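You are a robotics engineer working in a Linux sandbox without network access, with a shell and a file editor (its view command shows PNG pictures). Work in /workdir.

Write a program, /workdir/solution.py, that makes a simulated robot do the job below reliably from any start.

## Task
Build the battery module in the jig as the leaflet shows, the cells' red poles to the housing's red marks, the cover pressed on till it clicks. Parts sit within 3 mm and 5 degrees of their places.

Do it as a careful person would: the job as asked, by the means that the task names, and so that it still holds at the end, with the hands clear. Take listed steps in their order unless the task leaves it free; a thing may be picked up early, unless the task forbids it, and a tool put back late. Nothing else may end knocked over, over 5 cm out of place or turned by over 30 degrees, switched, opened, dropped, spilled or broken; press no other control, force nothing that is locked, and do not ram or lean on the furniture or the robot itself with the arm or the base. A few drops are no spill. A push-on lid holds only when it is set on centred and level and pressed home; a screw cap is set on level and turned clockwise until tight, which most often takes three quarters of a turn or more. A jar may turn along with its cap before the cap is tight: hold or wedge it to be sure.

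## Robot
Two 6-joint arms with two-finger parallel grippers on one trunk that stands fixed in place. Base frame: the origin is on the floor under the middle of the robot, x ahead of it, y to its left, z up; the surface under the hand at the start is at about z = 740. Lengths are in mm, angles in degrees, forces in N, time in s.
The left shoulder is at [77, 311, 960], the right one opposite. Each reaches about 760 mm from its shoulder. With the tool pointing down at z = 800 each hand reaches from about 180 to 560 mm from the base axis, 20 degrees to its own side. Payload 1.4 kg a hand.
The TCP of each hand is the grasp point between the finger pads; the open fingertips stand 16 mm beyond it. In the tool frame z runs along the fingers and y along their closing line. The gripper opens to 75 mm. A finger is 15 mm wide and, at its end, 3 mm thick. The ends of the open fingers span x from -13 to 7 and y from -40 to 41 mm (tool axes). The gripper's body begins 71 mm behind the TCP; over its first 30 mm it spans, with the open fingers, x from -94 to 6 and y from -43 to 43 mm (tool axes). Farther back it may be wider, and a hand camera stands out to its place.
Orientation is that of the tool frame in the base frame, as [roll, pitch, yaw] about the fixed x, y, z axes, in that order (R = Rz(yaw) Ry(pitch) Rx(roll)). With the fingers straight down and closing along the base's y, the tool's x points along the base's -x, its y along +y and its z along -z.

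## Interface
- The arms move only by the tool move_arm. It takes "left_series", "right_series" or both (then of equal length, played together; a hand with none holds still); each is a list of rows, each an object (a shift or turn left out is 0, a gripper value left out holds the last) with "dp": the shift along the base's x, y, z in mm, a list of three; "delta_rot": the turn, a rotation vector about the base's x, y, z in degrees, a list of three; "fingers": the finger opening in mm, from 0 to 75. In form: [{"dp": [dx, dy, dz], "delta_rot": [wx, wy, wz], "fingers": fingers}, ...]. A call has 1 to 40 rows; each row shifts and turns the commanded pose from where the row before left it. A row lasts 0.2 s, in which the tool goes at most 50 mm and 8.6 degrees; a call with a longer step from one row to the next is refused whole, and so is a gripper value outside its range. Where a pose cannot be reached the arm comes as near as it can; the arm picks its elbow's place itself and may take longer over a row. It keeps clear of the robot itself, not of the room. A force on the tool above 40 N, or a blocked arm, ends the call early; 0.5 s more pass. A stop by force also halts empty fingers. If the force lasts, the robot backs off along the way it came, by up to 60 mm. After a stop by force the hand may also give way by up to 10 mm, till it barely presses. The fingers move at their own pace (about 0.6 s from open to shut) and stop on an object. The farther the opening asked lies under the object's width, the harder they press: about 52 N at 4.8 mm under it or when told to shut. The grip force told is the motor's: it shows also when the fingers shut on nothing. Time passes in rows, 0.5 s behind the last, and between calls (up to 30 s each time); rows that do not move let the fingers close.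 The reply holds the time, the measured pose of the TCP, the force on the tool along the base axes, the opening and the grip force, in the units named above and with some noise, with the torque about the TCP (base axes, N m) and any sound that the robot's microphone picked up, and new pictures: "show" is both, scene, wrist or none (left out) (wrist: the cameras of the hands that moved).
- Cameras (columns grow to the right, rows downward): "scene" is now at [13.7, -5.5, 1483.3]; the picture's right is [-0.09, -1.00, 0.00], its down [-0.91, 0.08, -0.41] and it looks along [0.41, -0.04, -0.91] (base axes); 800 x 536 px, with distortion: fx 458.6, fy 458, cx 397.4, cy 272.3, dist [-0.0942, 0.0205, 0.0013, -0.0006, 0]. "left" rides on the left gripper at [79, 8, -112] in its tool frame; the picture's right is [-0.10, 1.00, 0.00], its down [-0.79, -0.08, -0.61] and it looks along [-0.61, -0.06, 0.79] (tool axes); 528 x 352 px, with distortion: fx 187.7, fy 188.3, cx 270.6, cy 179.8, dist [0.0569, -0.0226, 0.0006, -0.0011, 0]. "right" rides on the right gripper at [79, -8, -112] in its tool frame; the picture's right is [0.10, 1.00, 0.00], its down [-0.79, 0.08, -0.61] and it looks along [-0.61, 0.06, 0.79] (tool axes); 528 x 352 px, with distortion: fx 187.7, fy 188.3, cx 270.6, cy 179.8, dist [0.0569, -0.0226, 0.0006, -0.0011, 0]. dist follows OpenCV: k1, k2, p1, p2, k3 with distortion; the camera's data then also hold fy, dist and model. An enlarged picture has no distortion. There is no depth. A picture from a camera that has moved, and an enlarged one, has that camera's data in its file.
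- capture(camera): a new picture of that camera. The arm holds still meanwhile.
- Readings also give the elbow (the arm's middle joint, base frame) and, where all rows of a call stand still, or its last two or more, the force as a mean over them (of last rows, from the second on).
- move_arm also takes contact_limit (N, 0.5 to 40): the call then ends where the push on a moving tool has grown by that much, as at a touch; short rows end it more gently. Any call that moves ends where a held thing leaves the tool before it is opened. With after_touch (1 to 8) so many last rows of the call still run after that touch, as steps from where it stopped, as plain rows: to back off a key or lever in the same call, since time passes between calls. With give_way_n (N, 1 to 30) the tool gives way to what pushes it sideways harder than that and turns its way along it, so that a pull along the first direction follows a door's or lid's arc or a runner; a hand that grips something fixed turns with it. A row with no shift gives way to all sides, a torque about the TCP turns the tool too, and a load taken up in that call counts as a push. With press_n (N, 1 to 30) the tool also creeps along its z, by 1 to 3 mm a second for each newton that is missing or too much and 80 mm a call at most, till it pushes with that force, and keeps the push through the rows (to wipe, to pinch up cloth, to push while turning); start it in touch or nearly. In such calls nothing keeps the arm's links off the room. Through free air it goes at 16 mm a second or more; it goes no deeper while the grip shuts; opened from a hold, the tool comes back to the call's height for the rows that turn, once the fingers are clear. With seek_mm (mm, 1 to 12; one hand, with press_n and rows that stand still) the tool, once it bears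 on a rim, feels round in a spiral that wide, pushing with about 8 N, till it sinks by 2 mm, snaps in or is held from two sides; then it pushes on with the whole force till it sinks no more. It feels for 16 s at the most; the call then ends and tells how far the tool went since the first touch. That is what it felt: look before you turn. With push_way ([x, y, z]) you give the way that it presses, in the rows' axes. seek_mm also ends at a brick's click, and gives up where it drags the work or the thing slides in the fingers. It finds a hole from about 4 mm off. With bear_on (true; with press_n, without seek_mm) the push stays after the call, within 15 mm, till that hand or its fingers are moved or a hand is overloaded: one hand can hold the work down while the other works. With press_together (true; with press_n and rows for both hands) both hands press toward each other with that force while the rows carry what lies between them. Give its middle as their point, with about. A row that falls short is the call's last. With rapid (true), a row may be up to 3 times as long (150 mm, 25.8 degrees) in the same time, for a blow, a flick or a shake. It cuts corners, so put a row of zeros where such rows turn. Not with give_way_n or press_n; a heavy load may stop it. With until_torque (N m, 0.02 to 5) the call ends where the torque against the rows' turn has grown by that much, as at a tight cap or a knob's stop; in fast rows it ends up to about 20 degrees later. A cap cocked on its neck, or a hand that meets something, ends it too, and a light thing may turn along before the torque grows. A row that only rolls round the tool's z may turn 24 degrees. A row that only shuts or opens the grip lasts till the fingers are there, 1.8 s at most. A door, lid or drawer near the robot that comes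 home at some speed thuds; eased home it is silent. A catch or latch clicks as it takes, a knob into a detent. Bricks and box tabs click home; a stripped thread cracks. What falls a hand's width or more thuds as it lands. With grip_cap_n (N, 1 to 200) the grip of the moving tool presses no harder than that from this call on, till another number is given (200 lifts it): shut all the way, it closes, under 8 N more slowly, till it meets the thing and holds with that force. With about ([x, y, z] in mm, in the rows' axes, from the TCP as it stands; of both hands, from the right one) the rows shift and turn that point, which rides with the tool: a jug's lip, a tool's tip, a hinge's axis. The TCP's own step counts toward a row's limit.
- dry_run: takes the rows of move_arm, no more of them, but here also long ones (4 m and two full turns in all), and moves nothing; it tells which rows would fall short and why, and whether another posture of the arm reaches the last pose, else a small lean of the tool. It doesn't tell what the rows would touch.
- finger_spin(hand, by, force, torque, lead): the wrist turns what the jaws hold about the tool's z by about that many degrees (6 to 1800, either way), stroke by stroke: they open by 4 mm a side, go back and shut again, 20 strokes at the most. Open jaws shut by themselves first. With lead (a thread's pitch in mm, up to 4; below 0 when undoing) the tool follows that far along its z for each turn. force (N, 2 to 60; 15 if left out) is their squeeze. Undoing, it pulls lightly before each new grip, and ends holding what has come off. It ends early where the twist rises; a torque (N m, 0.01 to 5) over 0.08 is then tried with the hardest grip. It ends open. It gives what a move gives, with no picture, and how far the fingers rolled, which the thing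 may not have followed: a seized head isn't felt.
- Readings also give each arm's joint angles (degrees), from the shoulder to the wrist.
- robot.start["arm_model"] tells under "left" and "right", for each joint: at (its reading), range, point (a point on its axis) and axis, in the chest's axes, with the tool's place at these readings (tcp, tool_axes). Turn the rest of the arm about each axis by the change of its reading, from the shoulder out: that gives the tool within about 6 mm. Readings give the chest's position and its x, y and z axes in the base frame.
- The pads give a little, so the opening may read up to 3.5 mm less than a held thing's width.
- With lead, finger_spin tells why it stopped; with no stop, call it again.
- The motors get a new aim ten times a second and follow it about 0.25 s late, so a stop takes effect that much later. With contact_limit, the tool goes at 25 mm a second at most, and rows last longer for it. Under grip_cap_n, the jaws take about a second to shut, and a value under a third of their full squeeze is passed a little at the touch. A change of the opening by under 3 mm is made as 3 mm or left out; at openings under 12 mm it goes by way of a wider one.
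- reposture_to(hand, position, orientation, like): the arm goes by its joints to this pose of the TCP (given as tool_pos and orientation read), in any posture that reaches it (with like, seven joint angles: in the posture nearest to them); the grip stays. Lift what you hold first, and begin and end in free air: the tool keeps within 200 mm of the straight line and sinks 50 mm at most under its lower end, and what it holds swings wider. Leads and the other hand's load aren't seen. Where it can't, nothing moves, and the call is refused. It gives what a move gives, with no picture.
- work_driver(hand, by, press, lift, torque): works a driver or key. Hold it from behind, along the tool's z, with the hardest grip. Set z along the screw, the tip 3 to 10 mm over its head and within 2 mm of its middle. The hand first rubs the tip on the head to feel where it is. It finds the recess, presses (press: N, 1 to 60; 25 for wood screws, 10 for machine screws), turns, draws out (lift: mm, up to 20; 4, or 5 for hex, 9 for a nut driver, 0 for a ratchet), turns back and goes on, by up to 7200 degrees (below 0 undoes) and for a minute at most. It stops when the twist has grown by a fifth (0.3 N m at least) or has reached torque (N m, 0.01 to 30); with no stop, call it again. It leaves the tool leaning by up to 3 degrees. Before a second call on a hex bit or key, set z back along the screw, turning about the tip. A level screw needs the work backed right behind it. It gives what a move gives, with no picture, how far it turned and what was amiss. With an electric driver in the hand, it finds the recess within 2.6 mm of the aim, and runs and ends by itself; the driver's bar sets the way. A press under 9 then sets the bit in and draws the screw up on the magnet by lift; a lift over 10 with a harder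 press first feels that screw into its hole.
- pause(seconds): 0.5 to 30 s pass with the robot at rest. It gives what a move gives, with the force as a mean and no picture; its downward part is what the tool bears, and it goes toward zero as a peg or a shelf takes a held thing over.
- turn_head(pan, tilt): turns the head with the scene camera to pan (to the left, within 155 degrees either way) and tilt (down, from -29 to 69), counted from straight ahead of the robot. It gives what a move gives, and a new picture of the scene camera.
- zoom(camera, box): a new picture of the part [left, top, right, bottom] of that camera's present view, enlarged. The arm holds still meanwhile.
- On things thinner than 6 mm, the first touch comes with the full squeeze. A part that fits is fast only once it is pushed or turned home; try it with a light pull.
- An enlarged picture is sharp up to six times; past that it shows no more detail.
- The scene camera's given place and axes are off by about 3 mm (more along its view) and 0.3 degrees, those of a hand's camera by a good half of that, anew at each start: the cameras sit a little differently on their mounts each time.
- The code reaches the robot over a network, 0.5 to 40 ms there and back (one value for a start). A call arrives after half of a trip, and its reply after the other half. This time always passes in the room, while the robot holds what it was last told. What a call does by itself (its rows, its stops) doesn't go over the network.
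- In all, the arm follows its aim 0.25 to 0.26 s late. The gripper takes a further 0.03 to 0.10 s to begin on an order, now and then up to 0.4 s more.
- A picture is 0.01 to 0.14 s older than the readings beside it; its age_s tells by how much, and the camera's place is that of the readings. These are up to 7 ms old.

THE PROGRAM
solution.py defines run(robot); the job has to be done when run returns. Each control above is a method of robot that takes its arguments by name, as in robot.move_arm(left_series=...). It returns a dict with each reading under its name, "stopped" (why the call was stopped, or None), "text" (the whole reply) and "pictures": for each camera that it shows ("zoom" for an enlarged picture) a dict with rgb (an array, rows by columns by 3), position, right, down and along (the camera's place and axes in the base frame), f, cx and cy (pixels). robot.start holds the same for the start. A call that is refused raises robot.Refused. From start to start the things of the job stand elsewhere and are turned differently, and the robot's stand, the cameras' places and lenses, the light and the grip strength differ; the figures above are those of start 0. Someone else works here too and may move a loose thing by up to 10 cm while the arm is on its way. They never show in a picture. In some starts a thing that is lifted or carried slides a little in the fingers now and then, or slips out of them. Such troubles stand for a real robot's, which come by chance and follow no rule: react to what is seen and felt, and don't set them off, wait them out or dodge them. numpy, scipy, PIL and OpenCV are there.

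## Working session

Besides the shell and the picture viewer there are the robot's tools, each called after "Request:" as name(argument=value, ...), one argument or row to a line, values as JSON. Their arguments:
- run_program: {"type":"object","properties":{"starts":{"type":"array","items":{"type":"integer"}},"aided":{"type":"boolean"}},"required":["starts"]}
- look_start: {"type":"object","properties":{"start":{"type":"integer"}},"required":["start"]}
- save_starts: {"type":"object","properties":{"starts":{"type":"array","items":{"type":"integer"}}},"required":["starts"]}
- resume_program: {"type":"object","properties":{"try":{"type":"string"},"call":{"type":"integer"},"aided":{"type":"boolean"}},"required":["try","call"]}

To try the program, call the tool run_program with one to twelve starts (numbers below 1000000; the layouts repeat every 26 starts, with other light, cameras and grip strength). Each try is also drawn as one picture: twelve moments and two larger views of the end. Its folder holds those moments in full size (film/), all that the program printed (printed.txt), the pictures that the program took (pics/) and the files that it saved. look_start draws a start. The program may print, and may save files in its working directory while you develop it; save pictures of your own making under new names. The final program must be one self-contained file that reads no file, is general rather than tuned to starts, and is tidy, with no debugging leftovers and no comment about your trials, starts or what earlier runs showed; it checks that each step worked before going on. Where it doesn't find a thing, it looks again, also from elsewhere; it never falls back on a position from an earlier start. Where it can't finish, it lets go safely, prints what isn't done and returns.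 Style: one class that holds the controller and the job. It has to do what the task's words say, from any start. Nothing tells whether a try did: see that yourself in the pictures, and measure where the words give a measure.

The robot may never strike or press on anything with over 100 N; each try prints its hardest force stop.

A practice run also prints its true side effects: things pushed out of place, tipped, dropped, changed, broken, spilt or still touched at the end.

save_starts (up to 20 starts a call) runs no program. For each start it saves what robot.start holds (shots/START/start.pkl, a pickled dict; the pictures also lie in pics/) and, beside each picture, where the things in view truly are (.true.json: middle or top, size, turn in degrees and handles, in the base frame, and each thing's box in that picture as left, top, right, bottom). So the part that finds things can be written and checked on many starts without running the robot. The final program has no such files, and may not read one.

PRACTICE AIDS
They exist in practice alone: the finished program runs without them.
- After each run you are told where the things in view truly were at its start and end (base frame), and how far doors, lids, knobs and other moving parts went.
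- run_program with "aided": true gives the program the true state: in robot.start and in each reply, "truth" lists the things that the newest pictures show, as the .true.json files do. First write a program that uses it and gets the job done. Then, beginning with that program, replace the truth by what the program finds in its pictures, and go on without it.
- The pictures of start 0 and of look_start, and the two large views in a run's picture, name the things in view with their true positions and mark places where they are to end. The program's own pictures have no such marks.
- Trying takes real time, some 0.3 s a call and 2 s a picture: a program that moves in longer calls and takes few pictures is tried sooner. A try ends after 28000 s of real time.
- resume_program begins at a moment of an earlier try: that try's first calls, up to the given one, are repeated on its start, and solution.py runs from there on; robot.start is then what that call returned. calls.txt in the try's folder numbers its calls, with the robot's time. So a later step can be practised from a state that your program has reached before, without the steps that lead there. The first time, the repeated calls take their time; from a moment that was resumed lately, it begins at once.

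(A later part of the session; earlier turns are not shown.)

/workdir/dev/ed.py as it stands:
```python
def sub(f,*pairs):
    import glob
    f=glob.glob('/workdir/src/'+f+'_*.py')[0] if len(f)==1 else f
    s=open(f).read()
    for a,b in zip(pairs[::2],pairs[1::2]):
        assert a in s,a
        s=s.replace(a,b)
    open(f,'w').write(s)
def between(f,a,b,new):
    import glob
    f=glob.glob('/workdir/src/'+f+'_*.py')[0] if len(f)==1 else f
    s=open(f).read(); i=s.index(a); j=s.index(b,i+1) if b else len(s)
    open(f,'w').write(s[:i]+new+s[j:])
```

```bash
                      camera=body_of(side, parent=tool), held=None, sightings=[], parked=False)

    # ---- moving

    def take_readings(self, reply):
        self.reply = reply
        self.clicked |= bool(re.search(r"heard:.*(snap|click)", reply.get("text", "")))
        for side, arm in self.arms.items():
            turn = Rotation.from_euler("xyz", reply[side + "_orientation"], degrees=True)
            arm.read = pose_of(reply[side + "_tool_pos"], turn.as_rotvec(degrees=True))
            arm.opening, arm.force = reply[side + "_width"], np.array(reply[side + "_ft_force"])
            arm.tool.pose = true_pose(arm)
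            arm.hand[0].pose, arm.hand[1].pose = at(y=arm.opening / 2), at(y=-arm.opening / 2)
            for link, pose in zip(arm.links, links_at(side, joints_of(side, arm.read))):
                link.pose = pose

    def send(self, arm, aims, fingers=None):
        """Takes the arm's command through these poses, one to a row."""
        arm.parked = False
        for first in range(0, len(aims), 40):
            poses = [arm.aim] + aims[first:first + 40]
            steps = [difference(goal, pose) for pose, goal in zip(poses, poses[1:])]
            rows = [{"dp": step[:3].tolist(), "delta_rot": step[3:].tolist()} for step in steps]
            if fingers is not None:
                rows[0]["fingers"] = float(np.clip(fingers, 0, 75))
            self.take_readings(self.robot.move_arm(**{arm.side + "_series": rows}))
            stop = self.reply["stopped"] or ""
            arm.aim = arm.read if stop or "out of reach" in self.reply["text"] else poses[-1]
            if arm.held and (arm.opening < max(1, arm.grip.width - 5) or "left the tool" in stop):
                raise Setback(f"the {self.unload(arm).name} slipped out of the fingers")
            if stop:
                raise Setback(f"the {arm.side} arm {stop}")

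    @staticmethod
    def unload(arm):
        part, arm.held = arm.held, None
        attach(part, None)
        return part

    @staticmethod
    def aim_for(arm, pose):
        return tool_at(arm.side, joints_for(arm, within_reach(arm, pose)))

    def follow(self, arm, aims, pace, fingers=None):
        rows = []
        for aim in aims:
            rows += line(rows[-1] if rows else arm.aim, aim, pace)
        self.send(arm, rows, fingers)

    def glide(self, arm, pose, pace=8.0, fingers=None):
        """Moves the tool in a straight line."""
        self.follow(arm, [self.aim_for(arm, p) for p in line(arm.tool.pose, pose, 25)], pace, fingers)

    def set_fingers(self, arm, opening):
        self.send(arm, [arm.aim] * 2, opening)

    @staticmethod
    def strain(arm):
        """How much farther than in free air the tool is from its command: a measure of how hard it is pushed."""
        return difference(arm.read, arm.aim)

    def check_free(self, arm):
        """Makes sure that the tool, which ought to be in free air, doesn't bear on anything."""
        strain = self.strain(arm)[:3]
        if np.linalg.norm(strain) > 8 and unit(strain) @ arm.force > 10:
            self.follow(arm, [arm.read], 8)
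            raise Setback(f"the {arm.side} hand met something")

    def note_lag(self, arm, share=1.0):
        """Takes what the tool lags behind its command, in free air, as the zero of the strain."""
        arm.aim = moved(arm.aim, share * self.strain(arm))

    def nudge(self, arm, step, pivot=None):
        """Shifts the command, and turns it about a point."""
        lever = at(*(np.zeros(3) if pivot is None else pivot - arm.tool.pose[:3, 3]) + arm.aim[:3, 3])
        self.follow(arm, [lever @ pose_of(step[:3], step[3:]) @ inverse(lever) @ arm.aim], 3)

    def travel(self, arm, goal, fingers=None):
        """Goes up, across above everything on the bench, keeping away from the leaflet at its back, and down."""
        start = arm.tool.pose
        load = apply(arm.held.pose, arm.held.model.points) if arm.held else np.zeros((0, 3))
        bulk = np.vstack([finger_points(75), PALM_POINTS, load])
        first, last = (within_reach(arm, raised(p, max(0, self.CLEAR_Z - apply(p, bulk)[:, 2].min())), 8)
                       for p in (start, goal))
        back = self.housing.pose[0, 3] + 50 if self.housing else np.inf
        corners = np.array([first[:3, 3], first[:3, 3], last[:3, 3], last[:3, 3]])
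        if abs(first[1, 3] - last[1, 3]) > 110:
            corners[1:3, 0] = np.minimum(corners[1:3, 0], back)
        gone = np.r_[0, np.cumsum(np.linalg.norm(np.diff(corners, axis=0), axis=1) + 1e-3)]
        postures = joints_of(arm.side, first), joints_of(arm.side, last)
        count = int(max(gone[-1] / 25, np.abs(postures[1] - postures[0]).max() / 6)) + 2
        across = [tool_at(arm.side, joints) for joints in np.linspace(*postures, count)]
        for pose, far in zip(across, np.linspace(0, gone[-1], count)):
            pose[:3, 3] = [np.interp(far, gone, column) for column in corners.T]
        poses = line(start, first, 20) + across[1:] + line(last, goal, 20)
        self.follow(arm, [self.aim_for(arm, pose) for pose in poses], 35, fingers)
        self.check_free(arm)
        self.note_lag(arm)

    def park(self, *arms):
        for arm in arms:
            if not arm.parked:
                self.travel(arm, mirrored(arm.side, self.PARK), 75)
                arm.parked = True

    # ---- looking

    def scene(self):
        return self.things + [body for arm in self.arms.values() for body in arm.hand + arm.links]

    def standing(self):
        return [body for body in self.things if all(body is not arm.held for arm in self.arms.values())]

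    def loose_parts(self):
        return [body for body in self.standing() if body.name not in self.fixtures and not rides_on(body, self.housing)]

    def near(self, point, distance):
        return [body for body in self.standing() if np.linalg.norm(corners_of(body) - point, axis=1).min() < distance]

    def head(self):
        return body_of("scene", pose=camera_pose(self.lenses["scene"]))

    def zoom(self, camera, point, radius):
        """An enlarged picture that reaches radius mm to either side of a point."""
        lens = self.lenses[camera.name]
        size = np.array(lens["rgb"].shape[1::-1])
        seen = apply(inverse(world(camera)), point)
        depth = max(seen[2], 40)
        flat = np.clip(seen[:2] / depth, -1.3, 1.3)
        bulge = 1 + lens["dist"][0] * (flat @ flat) + lens["dist"][1] * (flat @ flat) ** 2
        half = size * min(0.5, radius / depth * lens["f"] / size[0])
        middle = np.clip(flat * bulge * lens["f"] + (lens["cx"], lens["cy"]), half, size - half)
        reply = self.robot.zoom(camera=camera.name, box=np.r_[middle - half, middle + half].tolist())
        return view_of(reply["pictures"]["zoom"], camera, depth)

    def look(self, arm, point, doubt, target=None, from_head=False):
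        """Finds where the tool truly is, which may be doubt mm off, by the things round a point.
        The target, or the part in the hand, is found anew as well. Gives the things that it went by."""
        views = [self.zoom(arm.camera, point, 85 + 4 * doubt)]
        unknowns = [loose(arm.tool, doubt / 2, doubt / 4)]
        bodies = self.locate(arm, views[0], self.near(point, 130 + 4 * doubt), unknowns[0], doubt)
        if from_head:
            views.append(self.zoom(self.head(), point, 125))
            unknowns.append(loose(views[1].camera, 2, 0.2))
        part = arm.held or target
        others = [body for body in bodies if body is not part]
        unknowns += [self.play_of(body) for body in others if body.name not in self.fixtures]
        if part:
            unknown, options = self.slides(arm, doubt) if arm.held else self.shifts(part, doubt)
            refit(views, others + [part], self.scene(), unknowns + [unknown], [part], options, 2 + 0.4 * doubt)
        elif others:
            refine(views, others, self.scene(), unknowns)
        if bodies:
            note_sighting(arm)
        return bodies

    def locate(self, arm, view, bodies, unknown, doubt):
        """Finds the tool by the bodies in its camera's view. Gives them, or none if they aren't recognised."""
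        if not bodies:
            return []
        expected = arm.tool.pose
        options = [at(*shift * (8 + doubt)) @ expected for shift in np.r_[[(0, 0, 0)], np.eye(3), -np.eye(3)]]
        refit([view], bodies, self.scene(), [unknown], bodies, options, 3 + 1.4 * doubt)
        if support(bodies) > 0.3:
            return bodies
        arm.tool.pose = unknown.mean = expected
        return []

    @staticmethod
    def slides(arm, doubt):
        """The held part as an unknown, and the poses to which it may have slid or swung in the fingers."""
        pose, give = centred(arm.held.pose, arm.grip), doubt / 6
        down = -arm.tool.pose[2, :3] * (1, 0, 1)
        swings = [at(z=10) @ pose_of(turn=(0, angle, 0)) @ at(z=-10) for angle in (-18, -9, 9, 18)]
        options = [at(*far * down) @ pose for far in range(-8, 25, 4)] + [swing @ pose for swing in swings]
        return loose(arm.held, (give, 0.5, give), (0.8, give, 0.8), pose), options

    def shifts(self, part, doubt):
        """A standing part as an unknown, and the poses that it may have instead: higher, or nearer to the head."""
        sight = world(self.head())[:3, 3] - middle_of(part)
        shifts = [UP * z for z in range(0, 26, 5)] + [sight / sight[2] * z for z in (-15, -7, 7, 15)]
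        return resting(part, 0.3 * doubt, 0.4 * doubt, 0.15 * doubt), [at(*shift) @ part.pose for shift in shifts]

    def play_of(self, body):
        """How far a thing that stands by may turn out to be from where it was last seen."""
        if body is self.housing:
            return loose(body, (0.15, 0.15, 0.01), (0.01, 0.01, 0.1))
        if body.parent is self.housing:
            mean = moved(body.pose, 0.15 * difference(body.place, body.pose))
            return loose(body, (0.2, 0.2, 0.02), (0.3 if body.name == "cell" else 0.05, 0.05, 0.2), mean)
        if body.parent:
            return loose(body, (0.7, 0.1, 0.02), (0.7, 0.02, 0.05))
        return loose(body, (0.5, 0.5, 0.05), (0.05, 0.05, 0.7))

    # ---- finding the things

    def get_ready(self):
        """Clears the head's view, and finds how each hand's camera sits on its mount from the fingers that it sees."""
        self.park(*self.arms.values())
        self.take_readings(self.robot.turn_head(pan=0, tilt=self.HEAD_TILT))
        self.lenses["scene"] = self.reply["pictures"]["scene"]
        for arm in self.arms.values():
            view = self.zoom(arm.camera, arm.tool.pose[:3, 3], 95)
            refine([view], arm.hand[:2], arm.hand[:2], [loose(arm.camera, 1.5, 0.1)])

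    def take_stock(self):
        """Makes sure of where the loose parts are, and searches for all that is missing."""
        self.park(*self.arms.values())
        for body in self.loose_parts():
            if self.confirm(self.head(), body) < 0.5:
                self.things.remove(body)
        for views in self.outlooks():
            for name in filter(self.missing, KINDS):
                self.search(name, views)
            if not any(map(self.missing, KINDS)):
                break

    def missing(self, name):
        return sum(body.name == name for body in self.things) < KINDS[name].count

    def outlooks(self):
        """Sets of pictures of the bench: from the head, and then from each hand."""
        for x in (520, 280):
            yield [self.zoom(self.head(), (x, y, BENCH_Z), 360) for y in (230, -230)]
        for arm in self.arms.values():
            pose = mirrored(arm.side, self.LOOKOUT)
            self.travel(arm, pose)
            points = [np.array([x, y * pose[1, 3], BENCH_Z]) for x, y in ((580, 0.2), (620, 1.2))]
            self.look(arm, points[0], 20)
            yield [self.zoom(arm.camera, point, 200) for point in points]
            self.park(arm)

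    def search(self, name, views):
        """Takes a close look at each patch of the right colour, till all things of a kind are found."""
        kind, fits = KINDS[name], []
        for view in views:
            for pixel in seeds(view, self.scene(), kind.colour, kind.patch):
                known = [body for body in self.things if body.name == name]
                if self.missing(name) and np.isinf(render(view, known, np.array([pixel]))[0][0]):
                    fits.append(self.examine(name, view.camera, point_at(view, pixel, BENCH_Z + 20)))
                    self.admit(fits[-1], 0.75)
        for body in sorted(fits, key=lambda fit: -fit.score):
            self.admit(body, 0.55)

    def examine(self, name, camera, spot):
        """The best fit of a thing at a spot: standing or, if that matches poorly, fallen over."""
        kind = KINDS[name]
        view = self.zoom(camera, spot, 100 + 0.5 * np.ptp(MODELS[name].points, axis=0).max())
        around_it = self.scene(), list(self.fixtures.values())
        fits = [fit_near(view, name, spot, [at(yaw=wrap(yaw, kind.period)) for yaw in range(0, kind.period, 15)],
                         *around_it)]
        if kind.rests and support(fits) < 0.8:
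            rests = kind.rests + [pose_of(turn=(180, 0, 0))]
            fits.append(fit_near(view, name, spot, [at(yaw=yaw) @ rest for yaw in range(0, 360, 15) for rest in rests],
                                 *around_it))
        body = max(fits, key=lambda fit: fit.score)
        if support([body]) > 0.45:
            self.confirm(camera, body)
        return body

    def confirm(self, camera, body):
        """Takes a close look at a thing that stands on its own; tells how well it matches."""
        view, scene = self.zoom(camera, middle_of(body), 150), self.scene() + [body] * (body not in self.things)
        unknowns = [loose(body, (2, 0.3, 0.1), (2, 0.1, 0.2)) if body.parent else resting(body, 5, 8)]
        refit([view], [body], scene, unknowns, [body], [body.pose], 6)
        return support([body])

    def admit(self, body, least):
        """Takes a fit for a thing on the bench if it matches this well and nothing else stands there."""
        taken = clearance(middle_of(body)[None], self.things) < 0 or any(
            np.linalg.norm(middle_of(body) - middle_of(other)) < 10 for other in self.things)
        if taken or support([body]) < least or not self.missing(body.name):
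            return
        self.things.append(body)
        if not KINDS[body.name].grips:
            self.fixtures[body.name] = body
        if body.name == "full jig":
            body.model = MODELS["jig"]
            self.housing = body_of("housing", MODELS["housing"], body.pose)
            self.things.append(self.housing)
        if body.name == "full rack":
            body.model = MODELS["rack"]
            self.things += [body_of("separator", MODELS["separator"], slot, body) for slot in RACK_SLOTS]

    # ---- planning

    def grip_merit(self, part, pose, grip):
        """How much room, in the joints and round the hand, a grip on a part with this pose leaves; below 0, none."""
        arm, tool = self.arms[grip.side], pose @ grip.pose
        if tool[2, 2] > -0.3 or abs(tool[2, 1]) > 0.6:
            return -np.inf
        margin = min(reach_margin(arm, tool), 15)
        if margin < 0:
            return margin
        fingers, palm = apply(tool, finger_points(grip.width + KINDS[part.name].spare)), apply(tool, PALM_POINTS)
        fixtures = self.fixtures.values()
        others = [body for body in self.things if body is not part and body not in fixtures]
        under_fingers = min(fingers[:, 2].min() - BENCH_Z, clearance(fingers, fixtures))
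        room = min(1.5 * (clearance(np.vstack([fingers, palm]), others) - 2), 4 * (under_fingers + 3),
                   min(palm[:, 2].min() - BENCH_Z, clearance(palm, fixtures, 25)) - 8)
        awkward = 0.02 * abs(joints_of(arm.side, tool)[4]) + 2 * abs(tool[2, 0] + 0.35)
        return min(margin, reach_margin(arm, raised(tool, 25)) + 3, room) * (1 - awkward / 15)

    def step_grip(self, part, pose, step):
        """The merit of the best grip with which the part can go to its step's place, and that grip."""
        if not upright(pose):
            return -np.inf, None
        period = KINDS[part.name].period
        grips = [Record(side=grip.side, pose=at(yaw=turn) @ grip.pose, width=grip.width, turn=turn)
                 for grip in step.grips for turn in range(0, 360, period)]
        return max(((self.grip_merit(part, pose, grip), grip) for grip in grips), key=lambda option: option[0])

    def spots_for(self, part, lying):
        """Poses in which a part can be set down: in front of the jig, or in a free slot of the rack."""
        others = [body for body in self.things if body is not part]
        corners = np.vstack([corners_of(body)[:, :2] for body in others])
        room = 35 + np.ptp(part.model.points, axis=0)[:2 + lying].max() / 2
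        points = [apply(self.housing.pose, (x, y, 0))[:2] for x, y in self.SPOTS]
        points = [point for point in points if np.linalg.norm(corners - point, axis=1).min() > room][:3]
        spots, rests = [], [np.eye(4)] + KINDS[part.name].rests * lying
        if part.name == "separator":
            slots = [self.fixtures["full rack"].pose @ slot @ at(yaw=yaw) for slot in RACK_SLOTS for yaw in (0, 180)]
            spots, rests = [slot for slot in slots if clearance(apply(slot, [(0, 0, 35)]), others) > 8], rests[1:]
        for point, rest, yaw in product(points, rests, range(0, 360, 30)):
            turned = apply(at(yaw=yaw) @ rest, part.model.points)
            low, middle = turned.min(0), (turned.min(0) + turned.max(0)) / 2
            spots.append(at(*point - middle[:2], BENCH_Z - low[2], yaw) @ rest)
        return spots

    def plan_ferry(self, part, step, grips):
        """Chooses one of these grips, each given with its merit, and a spot to set the part down at, such that
        its step's grip can take it there or after further moves. Gives the plan's merit, the grip and the spot."""
        pose = world(part)
        spots = self.spots_for(part, not upright(pose))
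        worth = np.array([self.step_grip(part, spot, step)[0] for spot in spots])
        if spots and not upright(pose):
            merits = np.array([[self.grip_merit(part, spot, grip) for grip in KINDS[part.name].grips] for spot in spots])
            for _ in range(2):
                by_grip = np.minimum(merits, worth[:, None]).max(0)
                worth = np.maximum(worth, 0.4 * np.minimum(merits, by_grip).max(1))
        best = (0, None, None)
        for (merit, grip), (onward, spot) in product(grips, zip(worth, spots)):
            ease = 1 - np.linalg.norm(difference(spot, pose)[3:]) / 1500
            if min(merit, onward) * ease > best[0]:
                option = (min(merit, onward, self.grip_merit(part, spot, grip)) * ease, grip, spot)
                best = max(best, option, key=lambda plan: plan[0])
        return best

    def choose(self, step):
        """A part for a step, a grip on it and, if it has to be shifted or stood up first, the spot for that."""
        front, place = apply(self.housing.pose, (-150, 0, 0)), self.place_of(step)[:3, 3]
        parts = [body for body in self.loose_parts() if body.name == step.name]
        parts.sort(key=lambda body: (np.linalg.norm((middle_of(body) - place)[:2]) > 60, not upright(world(body)),
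                                     np.linalg.norm(middle_of(body) - front)))
        for part in parts:
            merit, grip = self.step_grip(part, world(part), step)
            if merit < 9:
                grips = [(self.grip_merit(part, world(part), other), other) for other in KINDS[part.name].grips]
                better, ferry_grip, spot = self.plan_ferry(part, step, grips)
                if better > max(0, merit + 3):
                    return part, ferry_grip, spot
            if grip and (merit > 0 or part is parts[-1]):
                part.pose = part.pose @ at(yaw=grip.turn)
                grip.pose = at(yaw=-grip.turn) @ grip.pose
                return part, grip, None
        raise Setback(f"no {step.name} is in sight and within reach")

    def place_of(self, step):
        """Where a part belongs, going by where the parts that it fits onto truly are."""
        nominal = self.housing.pose @ step.place
        shifts = [difference(world(self.placed[s.label]) @ inverse(s.place) @ step.place, nominal)
                  for s in STEPS if s.label in step.on]
        return moved(nominal, np.mean(shifts, axis=0) * (1, 1, 0, 0, 0, 1)) if shifts else nominal

    # ---- handling

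    def pick(self, part, grip):
        """Takes a part, steering the open fingers round it by sight; gives the arm that holds it."""
        arm = self.arms[grip.side]
        self.park(*(other for other in self.arms.values() if other is not arm))
        tips = apply(world(part) @ grip.pose, (0, 0, FINGER_TIP))
        above = corners_of(part)[:, 2].max() - tips[2] + 8
        hover = within_reach(arm, raised(world(part) @ grip.pose, above + 25), 10)
        self.travel(arm, hover, grip.width + KINDS[part.name].spare)
        target = None if part.parent else part
        seen = self.look(arm, middle_of(part), 14, target, from_head=True)
        for body in seen:
            if body in self.loose_parts() and absent([body], 0.4 if body is target else 0.1):
                raise Setback(f"a {body.name} is no longer where it was seen")
        slack = 2.2
        for _ in range(14):
            if not seen or absent([part.parent or part], 0.3):
                raise Setback(f"the {part.name} is no longer where it was seen")
            error = difference(within_reach(arm, world(part) @ grip.pose, 10), arm.tool.pose)
            print("   approach", error, self.strain(arm)[:3])
            height, aside, high = -error[2], np.linalg.norm(error[:2]), -error[2] > min(12, above - 3)
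            if height < (4 if self.strain(arm)[2] > 3 else 1.5) and aside < slack:
                break
            self.check_free(arm)
            if high:
                self.note_lag(arm)
                keep = above if height > above + 10 or (height > above - 5 and aside > 3) else 5
                self.nudge(arm, np.r_[0.75 * error[:2], keep - height, error[3:]])
            elif aside < slack:
                self.nudge(arm, np.r_[0.3 * error[:2], 0.5 - height, 0, 0, 0])
            else:
                self.nudge(arm, np.r_[0.6 * error[:2], 0.6 * (3 - height), 0, 0, 0])
            slack += 0.4 * (not high)
            seen = self.look(arm, middle_of(part), 4, target)
        else:
            raise Setback(f"the fingers don't get round the {part.name}")
        in_hand = inverse(arm.tool.pose) @ world(part)
        self.set_fingers(arm, 0)
        if not max(1, grip.width - 4.5) < arm.opening < grip.width + 2.5:
            raise Setback(f"the fingers didn't close on the {part.name}")
        arm.held, arm.grip, part.parent, part.pose = part, grip, arm.tool, centred(in_hand, grip)
        self.glide(arm, raised(arm.tool.pose, 25), 5)
        self.look(arm, middle_of(part), 8)
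        return arm

    def draw_back(self, arm, opening):
        """Eases off, opens the fingers this wide and lifts them clear."""
        self.follow(arm, [raised(arm.read, 1.5)], 5)
        if arm.held:
            self.unload(arm)
        self.set_fingers(arm, opening)
        self.follow(arm, [raised(arm.aim, 20)], 4)
        self.glide(arm, raised(arm.tool.pose, 20), fingers=60 if opening < 60 else 75)

    def put_down(self, arm, spot):
        """Sets the held part on the bench, or into a slot of the rack."""
        part = arm.held
        rack = self.fixtures["full rack"] if part.name == "separator" and upright(spot) else None
        gate, slack, leeway = (14, 1.2, 2) if rack else (0, 5, 6)
        self.deliver(arm, step_of(None, part.name, inverse(self.housing.pose) @ spot, [], gate,
                                  release=KINDS[part.name].spare, slack=slack, leeway=leeway))
        part.pose = moved(part.pose, difference(spot, part.pose) * (0, 0, 1, 1, 1, 0))
        attach(part, rack)

    def deliver(self, arm, step):
        """Carries the held part to a step's place, lowers it in and lets go."""
        part = arm.held
        self.bring(arm, step)
        for k, (x, y, push) in enumerate(self.TRIES):
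            if self.lower(arm, step, at(x, y), push):
                break
            if k and world(part)[2, 3] - self.place_of(step)[2, 3] < 0.25 * step.gate:
                break
            self.follow(arm, [raised(arm.read, 12), raised(arm.read, 9)], 3)
            self.note_lag(arm)
            self.watch(arm)
        else:
            raise Setback(f"the {part.name} doesn't go into its place")
        self.draw_back(arm, arm.grip.width + step.release)

    def bring(self, arm, step):
        """Takes the held part through a step's way points, each of them only once it is lined up at the last."""
        part, place = arm.held, self.place_of(step)
        for k, (x, y, z) in enumerate(step.entry):
            goal = moved(place, np.r_[self.housing.pose[:3, :3] @ (x, y, z + step.gate), 0, 0, 0])
            (self.glide if k else self.travel)(arm, goal @ inverse(part.pose))
            for again in range(5):
                self.check_free(arm)
                seen = self.look(arm, (middle_of(part) + place[:3, 3]) / 2, 5 if k or again else 12, from_head=True)
                if step.label and not seen:
                    raise Setback("the housing isn't seen from the hand")
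                error = difference(goal, world(part))
                print("   bring", error, self.strain(arm)[:3])
                if k + 1 == len(step.entry) or (abs(error[1]) < 2 and error[2] < 4 and abs(error[5]) < 3):
                    break
                self.nudge(arm, 0.75 * error, world(part)[:3, 3])
            self.note_lag(arm)

    def watch(self, arm):
        self.look(arm, (world(arm.held)[:3, 3] + middle_of(arm.held)) / 2, 3, from_head=True)

    def lower(self, arm, step, offset, push):
        """Steers the held part down into its place, a look to each small step; tells whether it got there.
        The command goes at most push mm beyond what the part meets."""
        part, blocked, sinking = arm.held, 0, True
        length = np.abs(part.model.points[:, :2]).max()
        for _ in range(45):
            error = difference(offset @ self.place_of(step), world(part))
            height, over = -error[2], -error[2] - step.gate
            if over > 2 and (sinking or self.strain(arm)[2] < 1):
                self.note_lag(arm, 0.6)
            strain, before = self.strain(arm), arm.read[2, 3]
            print("   lower", error, "over %.1f strain" % over, strain, self.reply[arm.side + "_ft_force"])
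            if height < step.drop + step.leeway + 0.25 * push and (step.drop or strain[2] > 2):
                return True
            if blocked > 4:
                return False
            level = moved(arm.tool.pose, np.r_[error[:2], 0, error[3:]])
            error[3:] = difference(within_reach(arm, level), arm.tool.pose)[3:]
            off = np.abs(error[:2]).max() + 0.7 * length * np.radians(abs(error[5]))
            if over > 2:
                sink = max(1.5, 0.35 * over)
            else:
                sink = np.clip(height - step.drop, 2.5, 2.5 if over > -3 else 7) / max(1, off / step.slack) ** 2
            shift = (1.2 if blocked else 0.75) * error[:2]
            if over < 2 or blocked:
                shift = np.clip(shift, strain[:2] - 6, strain[:2] + 6)
            if over > 8 and not blocked:
                turn = 0.7 * error[3:]
            else:
                turn = np.clip(0.6 * error[3:], -0.5, 0.5) * (np.abs(error[3:]) > (0.8, 0.8, 0.3))
            sink = min(max(sink, 1, 0.15 * push * blocked), push - strain[2])
            self.nudge(arm, np.r_[shift, -sink, turn], world(part)[:3, 3])
            if blocked == 3:
                self.wiggle(arm)
            sinking = arm.read[2, 3] < before - 1
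            blocked = blocked + 1 if self.strain(arm)[2] > 3.5 and not sinking else 0
            self.watch(arm)
        return False

    def wiggle(self, arm):
        """Takes the command round in a spiral, out and back, so that a part that stands on a rim slips in."""
        turns = np.linspace(0, 1, 37)[1:]
        circle = 5 * np.sin(np.pi * turns) * np.exp(6j * np.pi * turns)
        self.send(arm, [at(z.real, z.imag) @ arm.aim for z in circle])

    def press(self, arm, part, step, force):
        """Presses on a part with the closed fingers, up to this force or till the cover clicks."""
        top = apply(world(part), step.top)
        touch = tool_pose(top, step.press_yaw, 24) @ at(x=-6, z=-FINGER_TIP)
        self.travel(arm, raised(touch, 22), 0)
        for k in range(8):
            if not self.look(arm, top, 5 if k else 12, from_head=True):
                raise Setback("the housing isn't seen from the hand")
            error = difference(touch, arm.tool.pose)
            if error[2] > -7 and np.linalg.norm(error[:2]) < 1.5:
                break
            self.nudge(arm, np.r_[0.75 * error[:2], 0.6 * (error[2] + 3), 0, 0, 0])
        self.note_lag(arm)
        for _ in range(20):
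            if arm.force[2] > force or (self.clicked and part.name == "cover"):
                break
            drift = difference(touch, arm.tool.pose)[:2]
            self.follow(arm, [at(*np.clip(0.5 * drift, -1, 1), -2.5) @ arm.aim], 1.5)
            print("   press", self.strain(arm), arm.tool.pose[:3, 3] - touch[:3, 3], arm.force)
        self.draw_back(arm, 0)

    # ---- the steps

    def fetch(self, step):
        """Picks up a part for a step, after shifting it within reach or standing it up if need be."""
        for _ in range(5):
            part, grip, spot = self.choose(step)
            fallen = not upright(world(part))
            arm = self.pick(part, grip)
            if spot is None:
                return arm
            self.put_down(arm, spot)
            if fallen:
                self.things.remove(part)
                self.take_stock()
        raise Setback(f"the {step.name} can't be brought within reach")

    def seat_error(self, part, step):
        """How far a part is off its place: sideways, upwards, and in its turn."""
        error = difference(world(part), self.place_of(step))
        turn = wrap(yaw_of(world(part)) - yaw_of(self.place_of(step)), KINDS[part.name].period)
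        return np.linalg.norm(error[:2]), error[2], abs(turn) * (KINDS[part.name].period >= 180)

    def seated(self, part, step):
        aside, height, turn = self.seat_error(part, step)
        return upright(world(part)) and aside < 3 and height < 2.5 and turn < 5 and support([part]) > 0.35

    def insert(self, step):
        """Puts a part into a step's place, and presses it down if it stays high. Gives the part."""
        arm = self.fetch(step)
        part, self.clicked = arm.held, False
        try:
            self.deliver(arm, step)
        except Setback:
            if arm.held or self.seat_error(part, step)[0] > 3:
                raise
            self.draw_back(arm, arm.opening + 6)
        for force in (12, 25, None):
            part.pose = moved(part.pose, difference(self.place_of(step), part.pose) * (0.5, 0.5, 1, 1, 1, 0))
            self.look(arm, middle_of(part), 6, part, from_head=True)
            print("   placed", difference(part.pose, self.place_of(step)), support([part]))
            if self.seated(part, step):
                return part
            aside, height, _ = self.seat_error(part, step)
            if not force or aside > 3 or height < 2.5:
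                raise Setback(f"the {part.name} isn't seen to sit in its place")
            self.press(arm, part, step, force)

    def free_hands(self, step):
        """Sets down what a hand still holds, and takes the hands away."""
        for arm in self.arms.values():
            if arm.held:
                grip = Record(side=arm.side, pose=inverse(arm.held.pose), width=arm.grip.width)
                spot = self.plan_ferry(arm.held, step, [(np.inf, grip)])[2]
                if spot is None:
                    raise Setback(f"there is no room to set the {arm.held.name} down")
                self.put_down(arm, spot)
            elif not arm.parked:
                self.draw_back(arm, arm.opening + 6)
            self.park(arm)

    def do_step(self, step):
        """Does a step, starting it afresh after each setback; tells whether it is done."""
        for attempt in range(self.ATTEMPTS):
            try:
                if attempt:
                    self.free_hands(step)
                if attempt or not self.housing:
                    self.take_stock()
                if not self.housing:
                    raise Setback("the jig isn't in sight")
                if step.label not in self.placed:
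                    there = [body for body in self.loose_parts() if body.name == step.name and self.seated(body, step)]
                    self.accept(there[0] if there else self.insert(step), step)
                if step.name == "cover" and not self.clicked:
                    self.press(self.arms["right"], self.placed["cover"], step, 32)
                    if not self.clicked:
                        raise Setback("the cover hasn't clicked")
                return True
            except (Setback, self.robot.Refused) as setback:
                print(f"{step.label}: {setback}")
        return False

    def accept(self, part, step):
        attach(part, self.housing)
        self.placed[step.label], part.place = part, step.place
        part.pose = moved(part.pose, difference(part.place, part.pose) * (0, 0, 1, 1, 1, 0))

    def withdraw(self, step):
        """Ends with both hands empty and clear of the work."""
        for _ in range(3):
            try:
                return self.free_hands(step)
            except (Setback, self.robot.Refused) as setback:
                print(f"withdrawing: {setback}")

    def build(self):
        self.get_ready()
        for k, step in enumerate(STEPS):
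            if not self.do_step(step):
                print("Not done:", ", ".join(later.label for later in STEPS[k:]))
                break
        else:
            print("The module is built and its cover has clicked.")
        self.withdraw(step)


def run(robot):
    ModuleBuilder(robot).build()
E
cat > /tmp/e2.py <<'E'
import sys; sys.path.insert(0,'/workdir/dev')
from ed import *
sub('e','''SIDES = ("left", "right")
''','''def centred(in_hand, grip):
    """A part's pose in the hand once the closing fingers have squared it up and centred it between them."""
    across = in_hand[:3, :3] @ grip.pose[:3, 1]
    touch = apply(in_hand @ grip.pose, (0, 0, FINGER_TIP - 5))
    squaring = Rotation.align_vectors([(0, 1, 0)], [across])[0].as_rotvec(degrees=True)
    return pose_of(touch * (1, 0, 1), squaring) @ at(*-touch) @ in_hand
''')
sub('d','FINGER_TIP = 15.0\n','FINGER_TIP = 15.0\nSIDES = ("left", "right")\n')
sub('b','SIGNS = (-1, 1)\n','RACK_SLOTS = [at(y=k * RACK_PITCH) for k in (-1, 0, 1)]\nSIGNS = (-1, 1)\n')
sub('e','''def kind_of(count, colour, patch, period=360, spare=16, pinches=()):''','''def kind_of(count, colour, patch, period=360, spare=16, top=None, pinches=()):''',
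'''the turn after which it looks the same, and how much wider the fingers open round it.''','''the turn after which it looks the same, how much wider the fingers open round it, and where to press on it.''',
'spare=spare, grips=grips, rests=rests)','spare=spare, top=top, grips=grips, rests=rests)',
'spare=20, pinches','spare=20, top=(0, 0, 71.8), pinches','spare=22, pinches','spare=22, top=(4, 0, 74), pinches','spare=14, pinches','spare=14, top=(0, 0, 2.9), pinches',
'20, 180, pinches','20, 180, top=(0, 0, 18), pinches','18, 15, pinches','18, 15, top=(0, 0, 33.6), pinches','"pale", 18, pinches','"pale", 18, top=(0, 12, 13.4), pinches','40, 180, pinches','40, 180, top=(0, 0, 57.8), pinches')
sub('f','def press(self, arm, part, step, force):','def press(self, arm, part, force):','apply(world(part), step.top)','apply(world(part), KINDS[part.name].top)',
'''        touch = tool_pose(top, step.press_yaw, 24)''','''        yaw = np.degrees(np.arctan2(*(top - SHOULDER)[1::-1])) if part.name == "cover" else 0
        touch = tool_pose(top, yaw, 24)''','self.press(arm, part, step, force)','self.press(part, force)','self.press(self.arms["right"], self.placed["cover"], step, 32)','self.press(self.placed["cover"], 32)',
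'def press(self, arm, part, force):','def press(self, part, force):','''        top = apply(world(part), KINDS''','''        arm = self.arms["right"]
        self.park(self.arms["left"])
        top = apply(world(part), KINDS''','''        self.draw_back(arm, 0)
''','''        self.draw_back(arm, 0)
        return arm
''','            self.press(part, force)','            arm = self.press(part, force)','''up to this force or till the cover clicks."""''','''up to this force or till the cover clicks; gives the arm."""')
E
python /tmp/e2.py; python mk.py final
```

```text
1114 unknown centred
1225 unknown RACK_SLOTS
1264 unknown RACK_SLOTS
1358 unknown centred  File "/tmp/e2.py", line 26
    ''','            self.press(part, force)','            arm = self.press(part, force)','''up to this force or till the cover clicks."""''','''up to this force or till the cover clicks; gives the arm."""')
                                                                                                                                              ^
SyntaxError: unterminated triple-quoted string literal (detected at line 26)
```

```bash
cd /workdir && ls && wc -l src/* && cat /tmp/e2.py
```

```text
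dev
l.sh
m.sh
mk.py
pics
runs
shots
solution.py
src
src_v1
start0
tile.py
v.py
  154 src/a_geom.py
  128 src/b_models.py
  404 src/c_vision.py
  145 src/d_arm.py
   66 src/e_plan.py
  685 src/f_job.py
 1582 total
import sys; sys.path.insert(0,'/workdir/dev')
from ed import *
sub('e','''SIDES = ("left", "right")
''','''def centred(in_hand, grip):
    """A part's pose in the hand once the closing fingers have squared it up and centred it between them."""
    across = in_hand[:3, :3] @ grip.pose[:3, 1]
    touch = apply(in_hand @ grip.pose, (0, 0, FINGER_TIP - 5))
    squaring = Rotation.align_vectors([(0, 1, 0)], [across])[0].as_rotvec(degrees=True)
    return pose_of(touch * (1, 0, 1), squaring) @ at(*-touch) @ in_hand
''')
sub('d','FINGER_TIP = 15.0\n','FINGER_TIP = 15.0\nSIDES = ("left", "right")\n')
sub('b','SIGNS = (-1, 1)\n','RACK_SLOTS = [at(y=k * RACK_PITCH) for k in (-1, 0, 1)]\nSIGNS = (-1, 1)\n')
sub('e','''def kind_of(count, colour, patch, period=360, spare=16, pinches=()):''','''def kind_of(count, colour, patch, period=360, spare=16, top=None, pinches=()):''',
'''the turn after which it looks the same, and how much wider the fingers open round it.''','''the turn after which it looks the same, how much wider the fingers open round it, and where to press on it.''',
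'spare=spare, grips=grips, rests=rests)','spare=spare, top=top, grips=grips, rests=rests)',
'spare=20, pinches','spare=20, top=(0, 0, 71.8), pinches','spare=22, pinches','spare=22, top=(4, 0, 74), pinches','spare=14, pinches','spare=14, top=(0, 0, 2.9), pinches',
'20, 180, pinches','20, 180, top=(0, 0, 18), pinches','18, 15, pinches','18, 15, top=(0, 0, 33.6), pinches','"pale", 18, pinches','"pale", 18, top=(0, 12, 13.4), pinches','40, 180, pinches','40, 180, top=(0, 0, 57.8), pinches')
sub('f','def press(self, arm, part, step, force):','def press(self, arm, part, force):','apply(world(part), step.top)','apply(world(part), KINDS[part.name].top)',
'''        touch = tool_pose(top, step.press_yaw, 24)''','''        yaw = np.degrees(np.arctan2(*(top - SHOULDER)[1::-1])) if part.name == "cover" else 0
        touch = tool_pose(top, yaw, 24)''','self.press(arm, part, step, force)','self.press(part, force)','self.press(self.arms["right"], self.placed["cover"], step, 32)','self.press(self.placed["cover"], 32)',
'def press(self, arm, part, force):','def press(self, part, force):','''        top = apply(world(part), KINDS''','''        arm = self.arms["right"]
        self.park(self.arms["left"])
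        top = apply(world(part), KINDS''','''        self.draw_back(arm, 0)
''','''        self.draw_back(arm, 0)
        return arm
''','            self.press(part, force)','            arm = self.press(part, force)','''up to this force or till the cover clicks."""''','''up to this force or till the cover clicks; gives the arm."""')
```

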